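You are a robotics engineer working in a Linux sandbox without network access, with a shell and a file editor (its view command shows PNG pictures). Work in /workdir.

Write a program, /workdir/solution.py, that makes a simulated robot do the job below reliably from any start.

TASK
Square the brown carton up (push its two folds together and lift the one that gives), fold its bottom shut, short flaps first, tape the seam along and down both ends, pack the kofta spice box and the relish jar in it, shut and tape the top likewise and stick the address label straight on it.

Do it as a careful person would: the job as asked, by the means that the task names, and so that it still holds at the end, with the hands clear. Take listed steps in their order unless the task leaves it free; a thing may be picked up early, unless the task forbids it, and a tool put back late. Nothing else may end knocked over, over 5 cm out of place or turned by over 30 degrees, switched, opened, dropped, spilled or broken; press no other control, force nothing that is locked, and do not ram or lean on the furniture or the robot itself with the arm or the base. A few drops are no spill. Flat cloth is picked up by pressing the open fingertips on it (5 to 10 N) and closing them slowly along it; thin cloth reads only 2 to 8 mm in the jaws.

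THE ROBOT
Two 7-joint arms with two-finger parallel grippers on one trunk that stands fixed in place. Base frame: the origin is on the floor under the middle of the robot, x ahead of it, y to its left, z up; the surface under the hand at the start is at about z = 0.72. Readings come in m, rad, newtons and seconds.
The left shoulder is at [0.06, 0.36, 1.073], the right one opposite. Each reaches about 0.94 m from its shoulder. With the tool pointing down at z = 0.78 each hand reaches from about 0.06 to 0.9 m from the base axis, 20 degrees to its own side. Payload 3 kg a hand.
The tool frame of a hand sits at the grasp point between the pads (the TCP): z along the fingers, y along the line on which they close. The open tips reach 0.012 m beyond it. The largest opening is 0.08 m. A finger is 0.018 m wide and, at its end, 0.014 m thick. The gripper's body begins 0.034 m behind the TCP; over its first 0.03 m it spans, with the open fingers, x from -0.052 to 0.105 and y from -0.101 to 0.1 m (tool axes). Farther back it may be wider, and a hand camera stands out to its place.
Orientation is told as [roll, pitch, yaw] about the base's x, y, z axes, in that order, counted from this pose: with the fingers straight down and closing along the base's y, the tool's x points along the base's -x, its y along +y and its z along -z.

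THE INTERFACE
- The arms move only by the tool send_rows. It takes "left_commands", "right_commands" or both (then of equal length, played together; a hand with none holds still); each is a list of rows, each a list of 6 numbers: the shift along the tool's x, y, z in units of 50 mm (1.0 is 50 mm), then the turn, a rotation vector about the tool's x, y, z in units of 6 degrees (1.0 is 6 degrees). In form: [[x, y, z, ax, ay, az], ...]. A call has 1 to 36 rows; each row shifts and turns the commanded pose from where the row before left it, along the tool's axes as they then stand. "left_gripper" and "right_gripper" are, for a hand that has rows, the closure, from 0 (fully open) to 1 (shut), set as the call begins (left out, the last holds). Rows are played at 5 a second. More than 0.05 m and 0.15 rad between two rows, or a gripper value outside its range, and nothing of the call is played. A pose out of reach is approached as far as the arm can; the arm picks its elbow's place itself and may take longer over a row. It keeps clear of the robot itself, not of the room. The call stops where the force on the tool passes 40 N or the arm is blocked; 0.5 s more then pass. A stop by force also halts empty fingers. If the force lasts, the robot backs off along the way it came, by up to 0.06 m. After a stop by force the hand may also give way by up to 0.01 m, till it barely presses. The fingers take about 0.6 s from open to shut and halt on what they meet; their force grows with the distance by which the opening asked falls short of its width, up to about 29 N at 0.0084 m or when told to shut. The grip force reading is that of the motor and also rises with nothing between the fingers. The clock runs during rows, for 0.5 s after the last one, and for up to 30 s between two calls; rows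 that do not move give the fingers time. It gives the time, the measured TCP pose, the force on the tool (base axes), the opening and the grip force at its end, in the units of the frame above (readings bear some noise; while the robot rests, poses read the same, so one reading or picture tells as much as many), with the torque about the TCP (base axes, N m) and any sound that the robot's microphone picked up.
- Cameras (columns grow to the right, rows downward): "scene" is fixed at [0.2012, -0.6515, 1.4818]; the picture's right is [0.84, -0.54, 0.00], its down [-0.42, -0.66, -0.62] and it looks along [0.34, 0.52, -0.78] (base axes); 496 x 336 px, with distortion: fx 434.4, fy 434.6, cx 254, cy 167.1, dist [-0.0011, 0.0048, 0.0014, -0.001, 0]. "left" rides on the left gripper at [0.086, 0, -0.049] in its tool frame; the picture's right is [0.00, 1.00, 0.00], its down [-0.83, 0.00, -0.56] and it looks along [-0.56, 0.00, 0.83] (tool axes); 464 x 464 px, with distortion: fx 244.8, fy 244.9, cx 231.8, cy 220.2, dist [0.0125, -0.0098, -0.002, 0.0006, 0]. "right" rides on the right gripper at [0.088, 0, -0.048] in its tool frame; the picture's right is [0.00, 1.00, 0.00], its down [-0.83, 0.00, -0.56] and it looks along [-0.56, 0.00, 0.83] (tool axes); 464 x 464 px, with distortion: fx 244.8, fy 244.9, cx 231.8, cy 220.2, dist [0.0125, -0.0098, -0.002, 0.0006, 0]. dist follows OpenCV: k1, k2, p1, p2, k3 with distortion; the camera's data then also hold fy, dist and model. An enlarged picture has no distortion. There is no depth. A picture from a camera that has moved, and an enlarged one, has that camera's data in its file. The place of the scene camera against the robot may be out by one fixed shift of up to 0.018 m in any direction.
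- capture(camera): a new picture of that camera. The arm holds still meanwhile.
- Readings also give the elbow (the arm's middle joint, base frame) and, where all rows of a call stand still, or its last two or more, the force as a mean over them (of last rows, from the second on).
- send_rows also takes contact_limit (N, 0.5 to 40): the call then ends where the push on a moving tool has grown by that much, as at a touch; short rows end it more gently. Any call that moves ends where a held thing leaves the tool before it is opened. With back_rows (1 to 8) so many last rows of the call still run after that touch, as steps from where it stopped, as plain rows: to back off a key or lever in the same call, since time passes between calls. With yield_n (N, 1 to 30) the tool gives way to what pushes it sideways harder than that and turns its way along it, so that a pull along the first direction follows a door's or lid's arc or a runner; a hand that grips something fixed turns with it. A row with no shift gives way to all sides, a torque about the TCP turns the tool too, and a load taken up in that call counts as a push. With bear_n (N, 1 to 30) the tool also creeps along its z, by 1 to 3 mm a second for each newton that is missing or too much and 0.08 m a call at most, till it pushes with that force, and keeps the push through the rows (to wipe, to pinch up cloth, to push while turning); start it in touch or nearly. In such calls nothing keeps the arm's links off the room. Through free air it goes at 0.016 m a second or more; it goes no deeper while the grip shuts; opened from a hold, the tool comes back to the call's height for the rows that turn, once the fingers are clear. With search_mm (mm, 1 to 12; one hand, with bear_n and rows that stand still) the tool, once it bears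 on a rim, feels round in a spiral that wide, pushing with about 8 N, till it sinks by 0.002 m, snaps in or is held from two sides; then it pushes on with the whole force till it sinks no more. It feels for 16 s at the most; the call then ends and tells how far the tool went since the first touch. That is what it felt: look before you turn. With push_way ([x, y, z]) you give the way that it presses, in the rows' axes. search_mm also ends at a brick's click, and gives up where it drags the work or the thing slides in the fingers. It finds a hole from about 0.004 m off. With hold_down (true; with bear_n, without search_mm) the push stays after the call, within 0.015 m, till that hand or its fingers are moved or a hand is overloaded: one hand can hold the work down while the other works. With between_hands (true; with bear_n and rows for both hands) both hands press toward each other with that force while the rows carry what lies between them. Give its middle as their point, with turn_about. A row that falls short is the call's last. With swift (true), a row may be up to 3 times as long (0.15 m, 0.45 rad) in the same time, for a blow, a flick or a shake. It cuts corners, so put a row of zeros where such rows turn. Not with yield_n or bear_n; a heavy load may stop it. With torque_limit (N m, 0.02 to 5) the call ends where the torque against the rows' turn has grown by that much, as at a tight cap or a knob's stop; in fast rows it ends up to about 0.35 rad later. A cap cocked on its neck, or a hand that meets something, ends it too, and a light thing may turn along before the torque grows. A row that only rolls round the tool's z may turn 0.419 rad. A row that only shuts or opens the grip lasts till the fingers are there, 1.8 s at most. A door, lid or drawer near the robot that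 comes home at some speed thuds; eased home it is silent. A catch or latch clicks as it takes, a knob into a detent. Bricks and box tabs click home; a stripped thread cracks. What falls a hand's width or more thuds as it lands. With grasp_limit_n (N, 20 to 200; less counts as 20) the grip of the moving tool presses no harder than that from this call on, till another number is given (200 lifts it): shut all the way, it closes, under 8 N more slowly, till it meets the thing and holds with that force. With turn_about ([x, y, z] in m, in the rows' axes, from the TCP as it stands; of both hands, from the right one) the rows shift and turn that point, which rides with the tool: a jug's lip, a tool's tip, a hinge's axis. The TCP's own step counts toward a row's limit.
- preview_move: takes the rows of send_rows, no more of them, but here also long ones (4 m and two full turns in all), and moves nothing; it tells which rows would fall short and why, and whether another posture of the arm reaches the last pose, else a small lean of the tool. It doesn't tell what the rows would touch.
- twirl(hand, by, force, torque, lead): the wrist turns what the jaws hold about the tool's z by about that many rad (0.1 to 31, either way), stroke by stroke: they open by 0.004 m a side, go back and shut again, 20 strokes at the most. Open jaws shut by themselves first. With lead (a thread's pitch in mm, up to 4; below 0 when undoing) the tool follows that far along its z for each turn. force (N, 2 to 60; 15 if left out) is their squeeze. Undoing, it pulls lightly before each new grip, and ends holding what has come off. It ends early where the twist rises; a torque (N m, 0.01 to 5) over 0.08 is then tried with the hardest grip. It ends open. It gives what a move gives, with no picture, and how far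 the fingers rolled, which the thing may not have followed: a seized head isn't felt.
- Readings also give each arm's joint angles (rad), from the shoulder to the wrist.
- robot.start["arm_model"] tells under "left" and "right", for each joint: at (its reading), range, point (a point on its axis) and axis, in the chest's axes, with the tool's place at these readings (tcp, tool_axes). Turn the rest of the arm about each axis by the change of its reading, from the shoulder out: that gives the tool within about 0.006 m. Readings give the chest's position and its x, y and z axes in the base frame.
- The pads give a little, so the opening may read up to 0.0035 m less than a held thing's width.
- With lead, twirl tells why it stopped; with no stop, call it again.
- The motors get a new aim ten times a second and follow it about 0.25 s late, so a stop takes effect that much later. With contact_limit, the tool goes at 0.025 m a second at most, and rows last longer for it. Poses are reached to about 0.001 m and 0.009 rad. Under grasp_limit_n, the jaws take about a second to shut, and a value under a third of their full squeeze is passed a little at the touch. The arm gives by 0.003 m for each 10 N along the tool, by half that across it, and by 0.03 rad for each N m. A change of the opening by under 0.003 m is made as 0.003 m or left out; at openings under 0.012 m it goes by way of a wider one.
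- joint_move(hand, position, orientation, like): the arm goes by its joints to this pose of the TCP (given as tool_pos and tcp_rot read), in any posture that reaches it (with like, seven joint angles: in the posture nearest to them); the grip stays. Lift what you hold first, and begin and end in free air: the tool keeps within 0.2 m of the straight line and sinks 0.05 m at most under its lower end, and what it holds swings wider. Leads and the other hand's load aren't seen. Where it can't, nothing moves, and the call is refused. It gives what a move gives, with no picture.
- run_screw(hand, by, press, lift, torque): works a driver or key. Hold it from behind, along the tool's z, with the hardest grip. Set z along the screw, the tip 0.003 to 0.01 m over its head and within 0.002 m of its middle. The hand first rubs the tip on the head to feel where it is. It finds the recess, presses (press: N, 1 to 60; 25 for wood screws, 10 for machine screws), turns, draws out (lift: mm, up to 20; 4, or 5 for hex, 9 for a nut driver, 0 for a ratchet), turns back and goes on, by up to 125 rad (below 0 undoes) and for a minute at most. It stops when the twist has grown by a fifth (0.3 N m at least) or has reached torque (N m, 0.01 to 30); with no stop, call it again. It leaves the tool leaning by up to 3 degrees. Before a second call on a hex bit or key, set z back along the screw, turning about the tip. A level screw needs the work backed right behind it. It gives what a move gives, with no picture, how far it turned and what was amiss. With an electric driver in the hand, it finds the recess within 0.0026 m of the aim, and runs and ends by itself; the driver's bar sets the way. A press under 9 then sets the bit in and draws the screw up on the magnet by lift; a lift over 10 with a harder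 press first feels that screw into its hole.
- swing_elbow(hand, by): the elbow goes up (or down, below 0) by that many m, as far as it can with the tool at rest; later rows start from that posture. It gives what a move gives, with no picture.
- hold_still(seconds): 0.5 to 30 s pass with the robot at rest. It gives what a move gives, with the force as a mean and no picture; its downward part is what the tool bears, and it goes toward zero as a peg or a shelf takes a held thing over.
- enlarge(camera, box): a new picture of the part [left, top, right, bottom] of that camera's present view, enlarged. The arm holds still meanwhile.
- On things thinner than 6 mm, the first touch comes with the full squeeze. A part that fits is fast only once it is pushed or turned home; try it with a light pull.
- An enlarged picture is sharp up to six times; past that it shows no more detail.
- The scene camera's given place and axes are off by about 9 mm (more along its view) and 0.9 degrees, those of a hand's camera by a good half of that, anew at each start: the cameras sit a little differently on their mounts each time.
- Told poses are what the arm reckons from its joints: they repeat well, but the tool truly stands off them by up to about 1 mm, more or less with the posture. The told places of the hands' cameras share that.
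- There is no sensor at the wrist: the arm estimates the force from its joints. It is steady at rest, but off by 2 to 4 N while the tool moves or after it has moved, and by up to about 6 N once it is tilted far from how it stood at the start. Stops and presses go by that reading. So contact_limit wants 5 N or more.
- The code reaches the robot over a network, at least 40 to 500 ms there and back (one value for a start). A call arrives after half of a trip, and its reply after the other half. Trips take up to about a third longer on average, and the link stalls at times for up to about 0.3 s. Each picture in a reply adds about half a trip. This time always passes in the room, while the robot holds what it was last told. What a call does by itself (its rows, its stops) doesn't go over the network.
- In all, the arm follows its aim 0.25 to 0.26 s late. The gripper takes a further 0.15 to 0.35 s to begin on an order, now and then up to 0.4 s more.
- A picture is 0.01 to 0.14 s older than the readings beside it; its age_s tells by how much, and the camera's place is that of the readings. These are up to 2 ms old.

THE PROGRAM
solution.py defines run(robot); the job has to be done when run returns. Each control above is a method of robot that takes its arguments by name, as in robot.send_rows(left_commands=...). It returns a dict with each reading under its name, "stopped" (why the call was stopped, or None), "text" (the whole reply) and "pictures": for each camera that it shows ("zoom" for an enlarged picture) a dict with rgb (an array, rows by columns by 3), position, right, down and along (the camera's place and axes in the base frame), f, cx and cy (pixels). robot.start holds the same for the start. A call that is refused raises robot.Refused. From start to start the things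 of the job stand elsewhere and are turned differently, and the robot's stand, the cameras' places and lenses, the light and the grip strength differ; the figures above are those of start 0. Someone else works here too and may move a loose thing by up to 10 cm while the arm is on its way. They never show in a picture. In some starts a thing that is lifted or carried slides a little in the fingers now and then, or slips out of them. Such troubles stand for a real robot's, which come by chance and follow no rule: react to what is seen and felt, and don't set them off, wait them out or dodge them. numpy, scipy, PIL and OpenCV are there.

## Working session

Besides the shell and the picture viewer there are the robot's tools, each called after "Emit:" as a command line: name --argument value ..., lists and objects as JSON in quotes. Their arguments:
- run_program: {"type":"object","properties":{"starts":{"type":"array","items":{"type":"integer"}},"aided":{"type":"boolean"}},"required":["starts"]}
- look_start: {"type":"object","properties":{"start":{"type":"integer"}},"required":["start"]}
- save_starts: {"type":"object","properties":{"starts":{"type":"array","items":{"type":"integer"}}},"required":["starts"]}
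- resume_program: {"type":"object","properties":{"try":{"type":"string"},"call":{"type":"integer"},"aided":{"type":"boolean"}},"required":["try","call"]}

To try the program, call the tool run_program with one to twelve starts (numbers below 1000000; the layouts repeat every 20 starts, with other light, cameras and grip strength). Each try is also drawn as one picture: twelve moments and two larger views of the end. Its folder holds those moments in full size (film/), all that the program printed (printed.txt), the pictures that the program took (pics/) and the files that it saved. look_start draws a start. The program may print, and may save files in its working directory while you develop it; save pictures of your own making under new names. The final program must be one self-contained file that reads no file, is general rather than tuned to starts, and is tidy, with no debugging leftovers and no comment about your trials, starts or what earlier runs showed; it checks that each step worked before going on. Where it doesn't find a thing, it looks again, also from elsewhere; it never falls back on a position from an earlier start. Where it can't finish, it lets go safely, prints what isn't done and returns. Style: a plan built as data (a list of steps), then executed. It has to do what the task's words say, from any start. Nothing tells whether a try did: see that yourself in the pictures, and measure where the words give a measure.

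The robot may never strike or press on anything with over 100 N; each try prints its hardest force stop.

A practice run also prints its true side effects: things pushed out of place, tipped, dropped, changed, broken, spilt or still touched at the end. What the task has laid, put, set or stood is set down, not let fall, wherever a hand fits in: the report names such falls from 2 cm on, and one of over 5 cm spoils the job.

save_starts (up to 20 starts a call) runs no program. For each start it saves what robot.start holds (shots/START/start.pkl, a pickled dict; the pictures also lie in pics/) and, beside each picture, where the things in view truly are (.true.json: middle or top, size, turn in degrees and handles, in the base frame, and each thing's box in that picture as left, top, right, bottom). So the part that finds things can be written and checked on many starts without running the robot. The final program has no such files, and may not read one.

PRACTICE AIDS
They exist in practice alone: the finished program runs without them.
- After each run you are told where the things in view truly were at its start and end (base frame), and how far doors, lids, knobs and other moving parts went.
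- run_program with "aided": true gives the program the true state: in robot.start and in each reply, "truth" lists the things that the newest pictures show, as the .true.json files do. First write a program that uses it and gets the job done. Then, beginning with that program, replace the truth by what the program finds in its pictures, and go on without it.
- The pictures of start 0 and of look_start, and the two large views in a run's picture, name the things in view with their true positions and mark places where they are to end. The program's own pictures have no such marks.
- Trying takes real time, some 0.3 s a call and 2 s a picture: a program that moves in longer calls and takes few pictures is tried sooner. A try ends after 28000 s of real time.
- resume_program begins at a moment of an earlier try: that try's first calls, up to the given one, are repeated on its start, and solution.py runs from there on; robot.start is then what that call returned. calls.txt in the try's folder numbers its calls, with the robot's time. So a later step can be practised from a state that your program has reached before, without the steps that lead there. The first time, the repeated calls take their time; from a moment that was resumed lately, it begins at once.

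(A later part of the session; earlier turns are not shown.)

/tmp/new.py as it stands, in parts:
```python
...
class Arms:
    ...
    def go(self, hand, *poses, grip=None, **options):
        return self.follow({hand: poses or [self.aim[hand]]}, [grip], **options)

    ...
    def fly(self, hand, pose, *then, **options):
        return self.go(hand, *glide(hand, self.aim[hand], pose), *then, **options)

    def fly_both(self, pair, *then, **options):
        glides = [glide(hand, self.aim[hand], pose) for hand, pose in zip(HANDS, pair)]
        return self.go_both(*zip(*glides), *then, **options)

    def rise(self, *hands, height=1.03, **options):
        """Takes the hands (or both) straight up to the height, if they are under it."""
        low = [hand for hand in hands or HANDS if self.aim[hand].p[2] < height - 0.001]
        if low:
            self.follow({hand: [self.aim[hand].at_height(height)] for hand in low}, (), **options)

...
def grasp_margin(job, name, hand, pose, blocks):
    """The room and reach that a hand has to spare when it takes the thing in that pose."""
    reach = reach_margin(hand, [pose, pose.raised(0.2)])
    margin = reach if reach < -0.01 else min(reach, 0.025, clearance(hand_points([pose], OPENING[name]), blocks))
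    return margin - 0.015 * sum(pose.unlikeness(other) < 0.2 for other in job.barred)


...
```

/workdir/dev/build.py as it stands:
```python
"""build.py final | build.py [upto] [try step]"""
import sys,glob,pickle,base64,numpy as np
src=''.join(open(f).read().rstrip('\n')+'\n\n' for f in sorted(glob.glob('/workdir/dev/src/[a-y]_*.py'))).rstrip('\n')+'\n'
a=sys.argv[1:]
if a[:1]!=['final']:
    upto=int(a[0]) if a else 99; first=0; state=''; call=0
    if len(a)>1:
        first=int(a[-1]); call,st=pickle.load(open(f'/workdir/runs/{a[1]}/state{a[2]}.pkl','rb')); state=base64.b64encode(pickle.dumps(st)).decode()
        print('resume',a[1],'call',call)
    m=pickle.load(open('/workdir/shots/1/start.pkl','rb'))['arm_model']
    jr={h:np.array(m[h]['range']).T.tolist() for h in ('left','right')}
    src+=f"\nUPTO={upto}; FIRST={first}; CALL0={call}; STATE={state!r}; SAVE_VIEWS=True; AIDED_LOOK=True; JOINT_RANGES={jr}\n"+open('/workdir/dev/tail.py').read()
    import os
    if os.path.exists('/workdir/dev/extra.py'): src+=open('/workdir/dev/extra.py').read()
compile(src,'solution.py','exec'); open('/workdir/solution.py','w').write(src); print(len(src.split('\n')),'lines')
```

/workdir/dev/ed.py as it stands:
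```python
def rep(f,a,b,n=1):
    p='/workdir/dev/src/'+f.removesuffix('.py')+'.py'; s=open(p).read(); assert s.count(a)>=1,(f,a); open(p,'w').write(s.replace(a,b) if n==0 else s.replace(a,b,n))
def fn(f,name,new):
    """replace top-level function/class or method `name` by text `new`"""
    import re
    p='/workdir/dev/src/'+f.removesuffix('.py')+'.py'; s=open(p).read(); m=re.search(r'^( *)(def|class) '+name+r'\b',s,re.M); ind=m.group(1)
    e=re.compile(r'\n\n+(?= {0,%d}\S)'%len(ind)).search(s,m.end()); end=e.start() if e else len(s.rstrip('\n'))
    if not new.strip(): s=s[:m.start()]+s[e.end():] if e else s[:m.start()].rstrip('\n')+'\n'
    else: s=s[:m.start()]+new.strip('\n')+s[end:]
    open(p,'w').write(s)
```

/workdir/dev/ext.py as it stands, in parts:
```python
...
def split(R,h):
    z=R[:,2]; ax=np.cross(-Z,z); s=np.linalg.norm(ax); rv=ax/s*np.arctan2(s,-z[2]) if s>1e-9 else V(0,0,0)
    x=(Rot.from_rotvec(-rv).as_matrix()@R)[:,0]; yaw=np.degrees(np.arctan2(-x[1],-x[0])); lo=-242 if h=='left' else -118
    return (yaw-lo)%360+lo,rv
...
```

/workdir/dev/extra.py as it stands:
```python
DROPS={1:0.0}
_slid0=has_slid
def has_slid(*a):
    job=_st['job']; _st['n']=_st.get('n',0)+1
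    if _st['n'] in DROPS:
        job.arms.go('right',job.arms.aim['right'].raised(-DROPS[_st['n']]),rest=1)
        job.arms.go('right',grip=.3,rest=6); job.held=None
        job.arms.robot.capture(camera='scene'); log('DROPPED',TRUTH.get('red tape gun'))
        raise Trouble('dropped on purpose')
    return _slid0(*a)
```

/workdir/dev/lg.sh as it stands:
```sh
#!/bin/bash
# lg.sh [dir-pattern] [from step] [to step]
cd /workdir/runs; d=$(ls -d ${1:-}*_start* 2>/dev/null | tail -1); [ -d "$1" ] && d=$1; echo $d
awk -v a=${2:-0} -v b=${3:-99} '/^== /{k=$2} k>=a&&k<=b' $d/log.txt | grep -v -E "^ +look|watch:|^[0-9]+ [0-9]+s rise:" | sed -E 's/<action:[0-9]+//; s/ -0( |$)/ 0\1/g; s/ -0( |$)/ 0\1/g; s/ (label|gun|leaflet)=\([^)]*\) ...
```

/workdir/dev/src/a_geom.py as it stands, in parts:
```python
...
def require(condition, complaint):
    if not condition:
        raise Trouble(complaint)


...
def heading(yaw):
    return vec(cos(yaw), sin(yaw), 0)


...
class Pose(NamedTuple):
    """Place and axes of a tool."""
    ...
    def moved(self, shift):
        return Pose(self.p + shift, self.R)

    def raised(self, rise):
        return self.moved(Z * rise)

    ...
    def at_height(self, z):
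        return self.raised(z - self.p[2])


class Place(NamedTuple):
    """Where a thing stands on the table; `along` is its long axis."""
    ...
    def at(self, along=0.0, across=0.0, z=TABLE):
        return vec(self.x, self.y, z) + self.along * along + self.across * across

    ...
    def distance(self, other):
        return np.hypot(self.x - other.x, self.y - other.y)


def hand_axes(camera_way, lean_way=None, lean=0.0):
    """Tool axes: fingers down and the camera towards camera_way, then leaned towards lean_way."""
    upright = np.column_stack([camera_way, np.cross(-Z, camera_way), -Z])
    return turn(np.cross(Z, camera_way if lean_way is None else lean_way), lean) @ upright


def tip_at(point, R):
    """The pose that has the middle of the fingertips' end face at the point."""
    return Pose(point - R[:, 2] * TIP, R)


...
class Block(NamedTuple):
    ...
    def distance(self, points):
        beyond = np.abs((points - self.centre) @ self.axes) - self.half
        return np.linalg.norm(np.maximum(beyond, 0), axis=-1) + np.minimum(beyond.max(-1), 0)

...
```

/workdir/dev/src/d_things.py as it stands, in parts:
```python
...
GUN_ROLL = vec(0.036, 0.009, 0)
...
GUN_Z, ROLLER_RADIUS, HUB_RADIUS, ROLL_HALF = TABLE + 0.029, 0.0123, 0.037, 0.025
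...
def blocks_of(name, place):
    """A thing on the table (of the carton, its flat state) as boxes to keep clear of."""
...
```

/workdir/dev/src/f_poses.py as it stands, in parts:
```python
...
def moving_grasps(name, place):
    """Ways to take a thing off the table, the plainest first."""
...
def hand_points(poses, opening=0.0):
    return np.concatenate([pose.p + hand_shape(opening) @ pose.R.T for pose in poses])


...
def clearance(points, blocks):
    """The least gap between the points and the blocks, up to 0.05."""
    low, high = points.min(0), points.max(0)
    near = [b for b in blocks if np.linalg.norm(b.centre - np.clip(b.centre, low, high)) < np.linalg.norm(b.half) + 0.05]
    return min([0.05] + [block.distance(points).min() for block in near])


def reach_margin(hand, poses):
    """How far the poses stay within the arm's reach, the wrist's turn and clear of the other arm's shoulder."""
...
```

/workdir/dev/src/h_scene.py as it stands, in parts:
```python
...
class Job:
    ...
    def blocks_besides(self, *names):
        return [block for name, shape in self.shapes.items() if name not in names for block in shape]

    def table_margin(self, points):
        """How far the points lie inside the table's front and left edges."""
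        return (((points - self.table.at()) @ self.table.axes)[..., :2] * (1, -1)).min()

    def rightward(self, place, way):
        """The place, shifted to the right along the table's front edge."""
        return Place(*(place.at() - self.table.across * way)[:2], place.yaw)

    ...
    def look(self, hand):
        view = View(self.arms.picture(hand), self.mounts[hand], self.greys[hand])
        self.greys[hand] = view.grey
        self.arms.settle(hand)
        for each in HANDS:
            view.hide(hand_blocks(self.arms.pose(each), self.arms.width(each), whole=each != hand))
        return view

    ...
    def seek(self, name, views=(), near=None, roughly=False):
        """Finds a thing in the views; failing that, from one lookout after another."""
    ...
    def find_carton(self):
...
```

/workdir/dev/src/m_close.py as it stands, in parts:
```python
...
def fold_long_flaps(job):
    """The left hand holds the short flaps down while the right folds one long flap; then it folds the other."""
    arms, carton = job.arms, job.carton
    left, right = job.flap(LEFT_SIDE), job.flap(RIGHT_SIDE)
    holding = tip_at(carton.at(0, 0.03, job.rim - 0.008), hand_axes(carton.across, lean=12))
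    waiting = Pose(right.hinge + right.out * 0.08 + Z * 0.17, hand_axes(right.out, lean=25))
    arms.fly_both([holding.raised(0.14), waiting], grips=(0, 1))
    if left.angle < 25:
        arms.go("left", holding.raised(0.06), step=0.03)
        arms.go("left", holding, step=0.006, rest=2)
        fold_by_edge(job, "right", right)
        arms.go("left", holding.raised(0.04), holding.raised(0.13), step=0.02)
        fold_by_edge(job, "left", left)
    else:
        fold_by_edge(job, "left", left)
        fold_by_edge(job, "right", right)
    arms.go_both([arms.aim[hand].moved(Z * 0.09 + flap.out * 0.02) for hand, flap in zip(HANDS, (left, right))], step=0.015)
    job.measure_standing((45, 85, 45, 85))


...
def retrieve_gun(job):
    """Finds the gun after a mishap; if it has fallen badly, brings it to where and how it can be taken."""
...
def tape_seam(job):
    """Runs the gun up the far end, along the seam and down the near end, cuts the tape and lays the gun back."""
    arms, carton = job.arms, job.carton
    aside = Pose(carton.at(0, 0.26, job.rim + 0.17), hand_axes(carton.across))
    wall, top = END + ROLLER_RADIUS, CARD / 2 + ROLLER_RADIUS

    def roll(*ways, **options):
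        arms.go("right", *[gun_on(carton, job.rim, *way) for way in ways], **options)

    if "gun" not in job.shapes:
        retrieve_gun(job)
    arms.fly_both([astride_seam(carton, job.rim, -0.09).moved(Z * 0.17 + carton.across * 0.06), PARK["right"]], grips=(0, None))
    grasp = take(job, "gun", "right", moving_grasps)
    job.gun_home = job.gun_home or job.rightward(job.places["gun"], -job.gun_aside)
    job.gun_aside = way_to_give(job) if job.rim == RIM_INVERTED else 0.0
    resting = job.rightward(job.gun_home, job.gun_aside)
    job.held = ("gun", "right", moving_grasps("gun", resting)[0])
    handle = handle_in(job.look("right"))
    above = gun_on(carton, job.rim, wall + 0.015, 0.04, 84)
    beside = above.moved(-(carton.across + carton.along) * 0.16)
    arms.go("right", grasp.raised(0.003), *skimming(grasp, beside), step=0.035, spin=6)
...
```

```bash
cd /workdir/dev; W=230 ./lg.sh 132_start247 9 9 | grep -v "^[0-9]* [0-9]*s \(seek\|park\|take_posture\)" | sed -n 14,75p
```

```text
140 305s hold_seam:1679<tape_seam:1772 |L 402 -285 912 F 1 0 13 w78.7 e9 | c 442 -169 846 y-150 t90 w88 b 90 90 89 87 t ? 0 1 2 
141 307s tape_seam:1774 |R 554 -375 1112 F 0 2 -8 w21.8 e6 | c 442 -169 846 y-150 t90 w87 b 90 90 89 88 t ? 0 2 2 
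   handle 146 388 0 grip 41.6 gun in hand -34.4 17.4 -2.6 tilt 90
144 308s has_slid:2256<tape_seam:1775 |R 554 -375 1111 F 0 2 -8 w21.8 e6 | c 442 -169 846 y-150 t90 w87 b 90 90 89 88 t ? 0 2 1 
145 311s has_slid:2257<tape_seam:1775 |R 554 -375 1112 F 0 1 -3 w56.0 e6 | = heard: thud inhand -357 134 39 t90
DROPPED {'name': 'red tape gun', 'centre': [0.681, -0.258, 0.769], 'size': [0.307, 0.125, 0.058], 'yaw': -90.0, 'tilt': 90, 'foot_top_z': [0.656, 0.883], 'handles': [[0.681, -0.165, 0.752]]}
!! TROUBLE Trouble('dropped on purpose') 2259
   cpu 5s  carton=(0.479,-0.238,30)[1,-1,-0] jar=(0.550,0.150,0)[0,-0] box=(0.405,0.079,60)[-0,-0,-0] sh 87 fl 55 45 52 86 | c 442 -169 846 y-150 t90 w88 b 89 89 51 52 t ? 0 2 1
== 9 tape the bottom (call 154)
   drift right -0.6 0.3 -2.5 0.30
   drift right -0.3 0.0 2.3 0.29
   drift right -0.8 0.5 -1.8 0.43
170 357s drag_gun:1715<retrieve_gun:1746 |R 688 -307 842 F 0 2 -1 w0.0 e19 | =  STOP stopped in row 13 (right hand): the force on the tool passed its limit at 40 N (the readin
!! TROUBLE Trouble('stopped in row 13 (right hand): the force on the tool passed its limit at 40 N (the readings are from after the stop); the commanded pose is now the measured one') 817
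   drift left 0.9 -0.9 -1.9 0.45
   cpu 9s  carton=(0.478,-0.238,30)[0,-1,0] jar=(0.550,0.150,0)[0,-0] box=(0.405,0.079,60)[-0,-0,-0] overturned sh 87 fl 54 92 52 88 | c 442 -169 846 y-150 t90 w88 b 89 89 51 52 t 0 0 2 1
== 9 tape the bottom (call 178)
194 397s drag_gun:1715<retrieve_gun:1746 |R 691 -301 840 F -3 1 1 w9.9 e19 | =  STOP stopped in row 13 (right hand): the force on the tool passed its limit at 40 N (the readin *gun 681 -257 772 y-90 t90
!! TROUBLE Trouble('stopped in row 13 (right hand): the force on the tool passed its limit at 40 N (the readings are from after the stop); the commanded pose is now the measured one') 817
   cpu 8s  carton=(0.479,-0.237,30)[1,-1,-0] jar=(0.550,0.150,0)[0,-0] box=(0.405,0.079,60)[-0,-0,-0] overturned sh 87 fl 55 92 52 85 | c 442 -169 846 y-150 t90 w88 b 89 89 51 52 t 0 0 2 1
== 9 tape the bottom (call 202)
   drift right 0.4 0.5 0.2 0.71
218 440s drag_gun:1715<retrieve_gun:1746 |R 687 -32 820 F -1 0 -1 w0.0 e26 | = 
219 443s drag_gun:1716<retrieve_gun:1746 |R 687 -32 781 F 0 2 -2 w0.0 e26 | = 
220 450s drag_gun:1719<retrieve_gun:1746 |R 772 -444 753 F -2 5 12 w0.0 e22 | c 448 -200 846 y-162 t90 w90 b 87 87 51 51 t 0 0 1 1  *gun 750 -609 769 y-93 t90 *leaflet 912 -656 853 y-78 t0
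221 455s drag_gun:1719<retrieve_gun:1746 |R 570 -501 732 F -2 1 0 w9.9 e14 | =  STOP stopped in row 21 (right hand): the force on the tool passed its limit at 40 N (the readin *gun 709 -640 769 y-58 t90
!! TROUBLE Trouble('stopped in row 21 (right hand): the force on the tool passed its limit at 40 N (the readings are from after the stop); the commanded pose is now the measured one') 817
   cpu 10s  carton=(0.473,-0.274,18)[1,-1,0] jar=(0.550,0.150,0)[0,-0] box=(0.405,0.079,60)[-0,-0,-0] overturned sh 89 fl 53 88 53 83 | c 448 -200 846 y-162 t90 w90 b 87 87 51 51 t 0 0 1 1
== 9 tape the bottom (call 229)
   drift right 1.4 1.1 -0.4 0.31
   drift right -0.5 -1.9 0.6 0.26
!! TROUBLE Trouble('the overturned gun is nowhere to be seen') 51
   cpu 21s  carton=(0.473,-0.274,18)[1,-1,0] jar=(0.550,0.150,0)[0,-0] box=(0.405,0.079,60)[-0,-0,-0] overturned sh 90 fl 53 88 53 84 | c 448 -200 846 y-162 t90 w90 b 87 87 51 51 t 0 0 1 1
== 9 tape the bottom (call 255)
275 566s drag_gun:1715<retrieve_gun:1746 |R 755 -690 838 F -1 3 3 w0.0 e21 | =  STOP stopped in row 13 (right hand): the force on the tool passed its limit at 40 N (the readin
!! TROUBLE Trouble('stopped in row 13 (right hand): the force on the tool passed its limit at 40 N (the readings are from after the stop); the commanded pose is now the measured one') 817
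   cpu 18s  carton=(0.472,-0.274,18)[1,-1,0] jar=(0.550,0.150,0)[0,-0] box=(0.405,0.079,60)[-0,-0,-0] overturned sh 90 fl 52 86 53 83 | c 448 -200 846 y-162 t90 w90 b 87 87 51 51 t 0 0 1 1
== 9 tape the bottom (call 283)
   drift right -0.4 -0.2 1.9 0.13
   drift right -0.1 0.9 -1.9 0.25
   drift right -0.4 -1.0 1.5 0.13
299 609s take:1399<turn_gun_back:1727 |R 692 -589 883 F -2 0 0 w56.0 e9 | = 
   fit confirm:1249<take:1401 [  0.6464  -0.4609 117.4401] 0.54
301 610s take:1403<turn_gun_back:1727 |R 694 -586 802 F 0 1 -1 w56.0 e11 | = 
   fit confirm:1249<take:1401 [  0.6461  -0.4611 117.6986] 0.49
303 612s take:1403<turn_gun_back:1727 |R 694 -586 797 F -1 2 -1 w56.0 e11 | =  STOP stopped in row 1 (right hand): the force on the tool changed by as much as was asked; the 
!! TROUBLE Trouble('the hand met something on its way down to the overturned gun') 1405
   cpu 10s  carton=(0.472,-0.274,18)[0,-1,0] jar=(0.550,0.150,0)[0,-0] box=(0.405,0.079,60)[-0,-0,-0] overturned sh 90 fl 52 86 53 83 | c 448 -200 846 y-162 t90 w90 b 87 87 51 51 t 0 0 1 1
```

View /workdir/runs/132_start247/film.png

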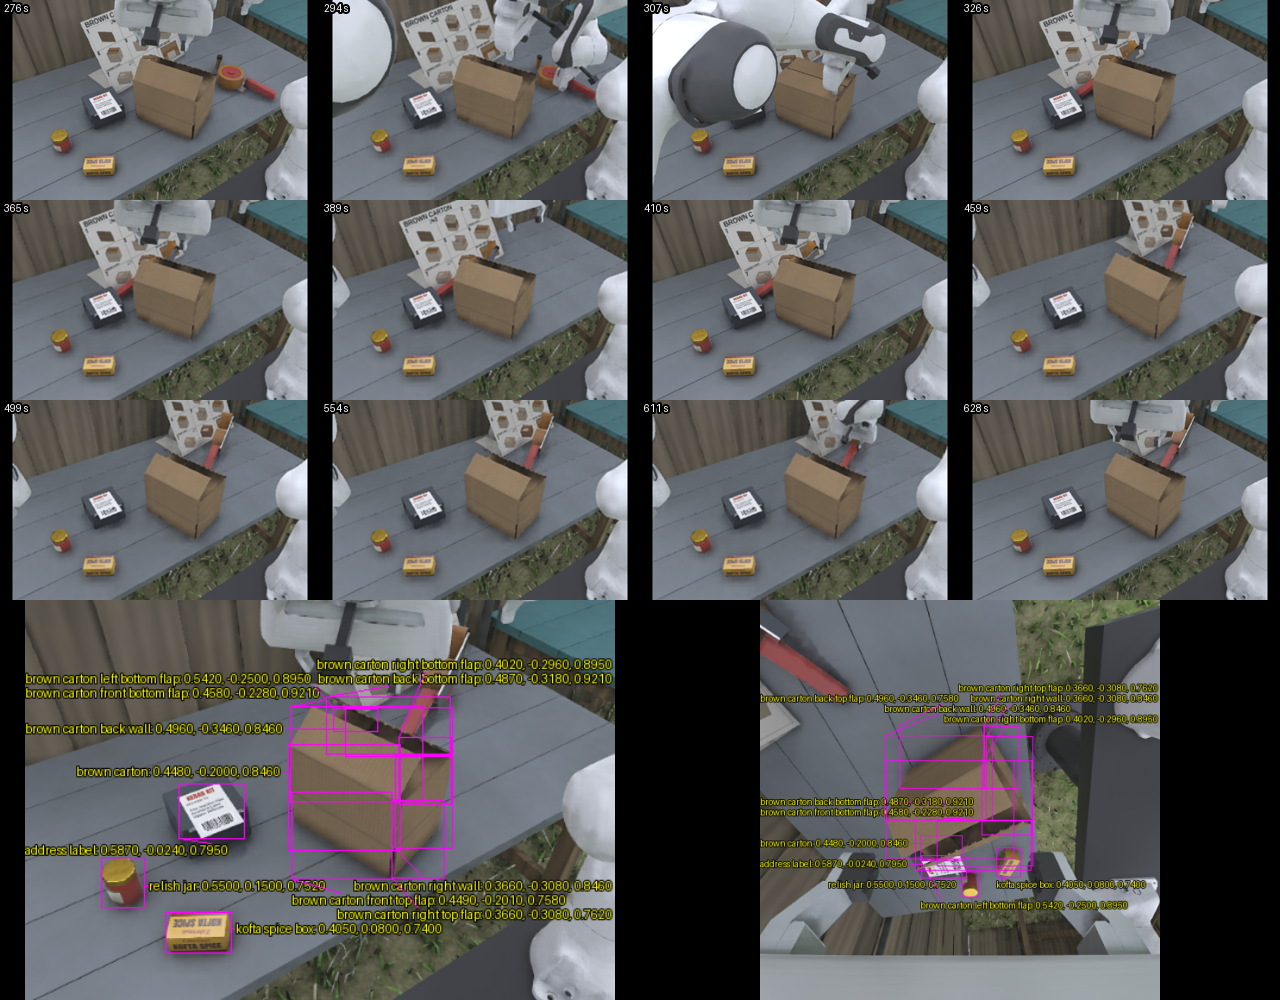

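```bash
cd /workdir/dev; grep -n "def glide" -A14 src/e_arms*; grep -n "def follow" -A42 src/e_arms*; grep -n "def find(" -A32 src/d_things*
```

```text
29:def glide(hand, start, end, count=8):
30-    """Poses from start to end that turn the wrist the way round that it can go."""
31-    (yaw0, lean0), (yaw1, lean1) = twist_and_lean(hand, start), twist_and_lean(hand, end)
32-    poses = [Pose(start.p + (end.p - start.p) * t, turn(Z, yaw0 + (yaw1 - yaw0) * t)
33-                  @ Rotation.from_rotvec(lean0 + (lean1 - lean0) * t).as_matrix() @ FINGERS_DOWN)
34-             for t in np.arange(1, count) / count]
35-    return [within_reach(hand, pose) for pose in poses] + [end]
36-
37-
38-class Arms:
39-    """Sends the hands along poses and keeps their latest readings."""
40-
41-    def __init__(self, robot):
42-        self.robot, self.reply, self.heard = robot, robot.start, ""
43-        self.aim = {hand: self.pose(hand) for hand in HANDS}
72:    def follow(self, paths, grips, step=0.048, spin=8.4, rest=0, **options):
73-        """Plays the hands' paths together. True if a touch that was asked for ended them."""
74-        rows = {hand: np.array(own + [np.zeros(6)] * rest) for hand, own in self.rows_for(paths, step, spin).items()}
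75-        options.update({hand + "_gripper": grip for hand, grip in zip(paths, grips) if grip is not None})
76-        for first in range(0, max(map(len, rows.values())), 36):
77-            commands = {hand + "_commands": own[first:first + 36].tolist() for hand, own in rows.items()}
78-            self.order("send_rows", **commands, **options)
79-            lines = self.reply["text"].splitlines()
80-            self.heard += " ".join(line for line in lines if line.startswith("heard"))
81-            fault = self.reply["stopped"] or next((line for line in lines if "out of reach" in line), None)
82-            if fault:
83-                self.aim.update({hand: self.pose(hand) for hand in paths})
84-                if "as much as was asked" in fault:
85-                    return True
86-                raise Trouble(fault)
87-        return False
88-
89-    def go(self, hand, *poses, grip=None, **options):
90-        return self.follow({hand: poses or [self.aim[hand]]}, [grip], **options)
91-
92-    def go_both(self, *pairs, grips=(None, None), **options):
93-        """Each pair is a pose for the left hand and one for the right; None keeps a hand where it is."""
94-        paths = {hand: [self.aim[hand]] for hand in HANDS}
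95-        for pair in pairs:
96-            for hand, pose in zip(HANDS, pair):
97-                paths[hand].append(paths[hand][-1] if pose is None else pose)
98-        return self.follow({hand: path[1:] for hand, path in paths.items()}, grips, **options)
99-
100-    def fly(self, hand, pose, *then, **options):
101-        return self.go(hand, *glide(hand, self.aim[hand], pose), *then, **options)
102-
103-    def fly_both(self, pair, *then, **options):
104-        glides = [glide(hand, self.aim[hand], pose) for hand, pose in zip(HANDS, pair)]
105-        return self.go_both(*zip(*glides), *then, **options)
106-
107-    def rise(self, *hands, height=1.03, **options):
108-        """Takes the hands (or both) straight up to the height, if they are under it."""
109-        low = [hand for hand in hands or HANDS if self.aim[hand].p[2] < height - 0.001]
110-        if low:
111-            self.follow({hand: [self.aim[hand].at_height(height)] for hand in low}, (), **options)
112-
113-    def settle(self, hand):
114-        """Rows are steps from the robot's own aim; with the hand at rest in free air, this one is brought in line with it."""
167:def find(name, views, near=None, others=(), roughly=False):
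168-    """The thing's place in the views, leaving the faces of other things aside; None if it isn't there."""
169-    looks = LOOKS[name]
170-    large = name in ("carton", "leaflet")
171-    span = 0.42 if large or name == "gun" else 0.2
172-    xs, ys = ((0.15, 1.05), (-0.95, 0.65)) if near is None else np.add.outer(near[:2], (-span, span))
173-    chart = Chart(xs, ys, 0.006 if large else 0.003)
174-    colour = chart.mean(views, lambda v: looks.colour(v) & ~v.silhouette(others, 1), looks.z)
175-    for _ in range(4):
176-        place, score = chart.best_place(colour, looks.faces, looks.yaws)
177-        if score < looks.least_score:
178-            break
179-        if roughly or looks.outline is None:
180-            return place
181-        values, found = fit_outline(views, looks.outline, place, (0.02, 0.02, 10), (7, 4, 2.5, 2.5))
182-        if found > 0.4:
183-            return Place(*values)
184-        colour[np.hypot(chart.grid[..., 0] - place.x, chart.grid[..., 1] - place.y) < 0.035] = 0
185-    return None
186-
187-
188-def fit_standing(views, rim, guess, shear, flaps):
189-    """Place, wall angle and upper flap angles of the standing carton, and how well they fit the views."""
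190-    outline = Outline(lambda values: standing_faces(values, rim), card_contrast)
191-    gains = [view.free * (2.0 * view.brown - 1) for view in views]
192-    ribs, levels = [view.ribbed for view in views], [view.level for view in views]
193-
194-    def refined(values, *reaches):
195-        return fit_outline(views, outline, values, (0.02, 0.02, 8, 8 if shear < 85 else 1.5, 3, 3, 3, 3), reaches)
196-
197-    def evidence(values, k):
198-        """How well the carton fills the brown in the views, and how much flap k's edge looks like a cut through the flutes."""
199-        faces = outline.faces(values)
```

```bash
cd /workdir/dev; cat > /tmp/e.py <<'EOF'
from ed import *
fn('m_close','drag_gun','''def ease_of(job, name, place):
    """The room that the gun would have at the place, and the hand that takes it there."""
    blocks, points = job.blocks_besides(name), np.concatenate([block.points(0.03) for block in blocks_of(name, place)])
    return min(clearance(points, blocks), job.table_margin(place.at()) - 0.06, 0.02,
               grasp_margin(job, name, "right", moving_grasps(name, place)[0], blocks))


def drag_gun(job, name, home):
    """Unless the gun lies well, drags it under the fingertips to near its home, at first along the leaflet."""
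    arms, place, sideways = job.arms, job.places[name], job.places["leaflet"].across
    if ease_of(job, name, place) > 0 and place.distance(home) < 0.2:
        return
    shifts = product(np.arange(-1, 6) * 0.03, repeat=2)
    spot = max((job.rightward(Place(home.x + ahead, home.y, place.yaw), aside) for ahead, aside in shifts),
               key=lambda spot: ease_of(job, name, spot) - 0.03 * spot.distance(home))
    way = spot.at() - place.at()
    corner = sideways * (way @ sideways)

    def room(touch):
        poses = [touch.moved(shift) for shift in (*np.linspace(0, corner, 12), *np.linspace(corner, way, 6))]
        return min(reach_margin("right", poses), clearance(hand_points(poses), job.blocks_besides(name)))

    hub = place.at(GUN_ROLL[0], 0, GUN_Z + ROLL_HALF)
    touch = max((tip_at(hub, hand_axes(heading(yaw))) for yaw in range(0, 360, 10)), key=room)
    require(room(touch) > -0.008, "the right hand can't get at the gun")
    arms.fly("right", touch.at_height(1.03), touch.raised(0.1), grip=1)
    met = arms.go("right", touch.raised(-0.008), step=0.004, contact_limit=8)
    require(met and arms.aim["right"].p[2] < touch.p[2] + 0.015, "the gun doesn't lie as it seemed")
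    del job.shapes[name]
    arms.go("right", arms.aim["right"].moved(corner), arms.aim["right"].moved(way), step=0.012, bear_n=12)
    arms.rise("right", rest=1)
    job.seek(name, [job.look("right")], near=spot)
    job.find_carton()
''')
rep('m_close','''    arms, carton = job.arms, job.carton
    aside = Pose(carton.at(0, 0.26''','''    if "gun" not in job.shapes:
        retrieve_gun(job)
    arms, carton = job.arms, job.carton
    aside = Pose(carton.at(0, 0.26''')
rep('m_close','''    if "gun" not in job.shapes:
        retrieve_gun(job)
    arms.fly_both([astride''','''    arms.fly_both([astride''')
EOF
export PYTHONPATH=.:$PYTHONPATH; python /tmp/e.py; (echo "DROPS={1:0.08}"; cat x_drop.txt) > extra.py; python build.py 10 120_start247 9; grep -n "DROPPED\|\*gun" ../runs/124_start247/log.txt | head -5 | cut -c1-250
```

```text
resume 120_start247 call 128
2271 lines
25:147 312s rise:831<let_go:1984 |L 400 -283 1030 F 0 0 0 w79.7 e8 | c 440 -167 846 y-149 t90 w88 b 89 89 52 52 t 0 0 2 2  *gun 638 -271 749 y-118 t0
```

Emit:
resume_program --try "120_start247" --call 128 --aided true

```text
start 247: the program ran to its end; ended at 600 s after 182 calls; force stops 0; side effects: none; picture: runs/133_start247/film.png
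truly, at the start (base frame, m): brown carton middle [0.489, -0.215, 0.722], turned -86.0 degrees; kofta spice box middle [0.405, 0.08, 0.74], turned 60.0 degrees; brown carton inside top [0.444, -0.219, 0.798], turned -86.0 degrees; relish jar middle [0.4, -0.021, 0.752], turned 126.0 degrees; address label middle [0.587, -0.024, 0.795], turned -91.0 degrees; label feeder middle [0.613, -0.025, 0.757], turned -91.0 degrees; brown carton back bottom flap middle [0.411, -0.371, 0.731], turned to 0.0 degrees (shut 90.0, open 0.0); brown carton back wall middle [0.5, -0.365, 0.731], turned to 178.0 degrees (shut 90.0, open 0.0); red tape gun middle [0.477, -0.559, 0.749], turned 11.0 degrees; brown carton back top flap middle [0.588, -0.358, 0.731], turned to 0.0 degrees (shut 90.0, open 0.0); brown carton front bottom flap middle [0.4, -0.222, 0.722], turned to 0.0 degrees (shut 90.0, open 0.0); brown carton left bottom flap middle [0.402, -0.186, 0.728], turned to 0.0 degrees (shut 90.0, open 0.0); brown carton left top flap middle [0.571, -0.174, 0.728], turned to 0.0 degrees (shut 90.0, open 0.0); brown carton left wall middle [0.486, -0.18, 0.728], turned to 2.0 degrees (shut 90.0, open 0.0); brown carton front top flap middle [0.577, -0.209, 0.722], turned to 0.0 degrees (shut 90.0, open 0.0)
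truly, at the end (base frame, m): brown carton middle [0.441, -0.168, 0.846], turned -150.0 degrees; kofta spice box middle [0.405, 0.08, 0.74], turned 60.0 degrees; relish jar middle [0.55, 0.15, 0.752], turned 127.0 degrees; address label middle [0.587, -0.024, 0.795], turned -91.0 degrees; brown carton front bottom flap middle [0.457, -0.194, 0.921], turned to 51.7 degrees (shut 90.0, open 0.0); brown carton back bottom flap middle [0.498, -0.278, 0.92], turned to 52.5 degrees (shut 90.0, open 0.0); brown carton right bottom flap middle [0.415, -0.274, 0.894], turned to 88.7 degrees (shut 90.0, open 0.0); brown carton right wall middle [0.381, -0.292, 0.846], turned to 87.6 degrees (shut 90.0, open 0.0); brown carton left bottom flap middle [0.54, -0.198, 0.894], turned to 88.7 degrees (shut 90.0, open 0.0); brown carton back wall middle [0.514, -0.304, 0.846], turned to 92.4 degrees (shut 90.0, open 0.0); brown carton front top flap middle [0.442, -0.169, 0.758], turned to 1.5 degrees (shut 90.0, open 0.0); brown carton right top flap middle [0.381, -0.292, 0.762], turned to -0.0 degrees (shut 90.0, open 0.0); brown carton back top flap middle [0.513, -0.303, 0.758], turned to 0.8 degrees (shut 90.0, open 0.0); red tape gun middle [0.65, -0.264, 0.769], turned -102.0 degrees
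truly, parts that move: brown carton back bottom flap turns from 90 (shut) to 0 (open) degrees: 0 at the start, 0 to 89 on the way, 52.5 at the end; brown carton back wall turns from 90 (shut) to 0 (open) degrees: 178 at the start, 92.4 to 178 on the way, 92.4 at the end; brown carton back top flap turns from 90 (shut) to 0 (open) degrees: 0 at the start, 0 to 2 on the way, 0.8 at the end; brown carton front bottom flap turns from 90 (shut) to 0 (open) degrees: 0 at the start, 0 to 90 on the way, 51.7 at the end; brown carton left bottom flap turns from 90 (shut) to 0 (open) degrees: 0 at the start, 0 to 89.7 on the way, 88.7 at the end; brown carton left top flap turns from 90 (shut) to 0 (open) degrees: 0 at the start, 0 to 0 on the way, 0 at the end; brown carton left wall turns from 90 (shut) to 0 (open) degrees: 2 at the start, 2 to 87.6 on the way, 87.6 at the end; brown carton front top flap turns from 90 (shut) to 0 (open) degrees: 0 at the start, 0 to 1.7 on the way, 1.5 at the end
Trouble on trying to tape the bottom: dropped on purpose
Trouble on trying to tape the bottom: the overturned gun is nowhere to be seen
Trouble on trying to tape the bottom: the overturned gun is nowhere to be seen
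Trouble on trying to tape the bottom: the overturned gun is nowhere to be seen
Trouble on trying to tape the bottom: the overturned gun is nowhere to be seen
Trouble on trying to tape the bottom: the overturned gun is nowhere to be seen
Trouble on trying to tape the bottom: the overturned gun is nowhere to be seen
Stopped, as it doesn't work. Not done: tape the bottom; turn it upright; spread the top open; pack the spice b
```

```bash
cd /workdir/runs; for d in $(ls -d 1[0-2][0-9]_start* 9[0-9]_start* 2>/dev/null); do n=${d%%_*}; if [ $n -le 123 ]; then if grep -q "tape the" $d/printed.txt; then echo "$d: $(grep 'tape the' $d/printed.txt | cut -c21-110 | uniq -c | tr '\n' '|' | cut -c1-260) => $(tail -1 $d/printed.txt | cut -c1-30)"; fi; fi; done | grep -v "end of the prac" | tail -40; for n in 103 110 117 119 123; do echo $n $(ls -d ${n}_start* | wc -l); done
```

```text
101_start94:       1  tape the bottom: the gun has slid in the fingers|      1  tape the top: the gun has slid in the fingers| => The carton is packed, taped an
101_start99:       1  tape the bottom: stopped in row 6 (right hand): the held thing left the tool; the command| => The carton is packed, taped an
103_start211:       1 't work. Not done: turn it upright; spread the top open; pack the spice box; pack the reli| => Stopped, as it doesn't work. N
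103_start213:       1  tape the bottom: stopped in row 10 (right hand): the force on the tool passed its limit a| => The carton is packed, taped an
105_start208:       1  tape the top: the gun has slid in the fingers| => The carton is packed, taped an
105_start31:       1  tape the bottom: the gun has slid in the fingers| => The carton is packed, taped an
109_start100:       1  tape the top: stopped in row 7 (right hand): the held thing left the tool; the commanded | => The carton is packed, taped an
111_start231:       1  tape the bottom: the gun has slid in the fingers| => The carton is packed, taped an
111_start232:       1 't work. Not done: look over the table; make room; lay the flat carton clear; square the c| => Stopped, as it doesn't work. N
111_start235:       1 't work. Not done: look over the table; make room; lay the flat carton clear; square the c| => Stopped, as it doesn't work. N
111_start239:       1  tape the bottom: stopped in row 17 (right hand): the held thing left the tool; the comman| => The carton is packed, taped an
117_start386:       2  tape the top: the gun has slid in the fingers| => The carton is packed, taped an
119_start241:       1  tape the bottom: stopped in row 6 (right hand): the held thing left the tool; the command| => The carton is packed, taped an
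119_start247:       1  tape the bottom: left hand out of reach, approached as far as the arm can: row 10 (row 10|      1 't work. Not done: turn it upright; spread the top open; pack the spice box; pack the reli| => Stopped, as it doesn't work. N
123_start260:       1  tape the bottom: stopped in row 6 (right hand): the held thing left the tool; the command| => The carton is packed, taped an
123_start262:       1  tape the bottom: stopped in row 6 (right hand): the held thing left the tool; the command|      1 is nowhere to be seen. Not done: tape the bottom; turn it upright; spread the top open; pa| => Stopped, as the gun is nowhere
103 10
110 10
117 10
119 10
123 10
```

```bash
cd /workdir/dev; rm -f extra.py; cp -r src src_recovery; python - <<'EOF'
import glob,os
t=open('final_123.txt').read()
fs=sorted(glob.glob('src/[a-y]_*.py'))
heads=[open(f).read().lstrip('\n').split('\n')[0] for f in fs]
pos=[0]+[t.index(h) for h in heads[1:]]
for f,a,b in zip(fs,pos,pos[1:]+[len(t)]):
    s=t[a:b].rstrip('\n')+'\n'
    lead='' if a==0 else '\n'*(len(t[:a])-len(t[:a].rstrip('\n'))-2)
    open(f,'w').write(lead+s)
EOF
python build.py final; cmp ../solution.py final_123.txt && echo same
```

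```text
2033 lines
same
```

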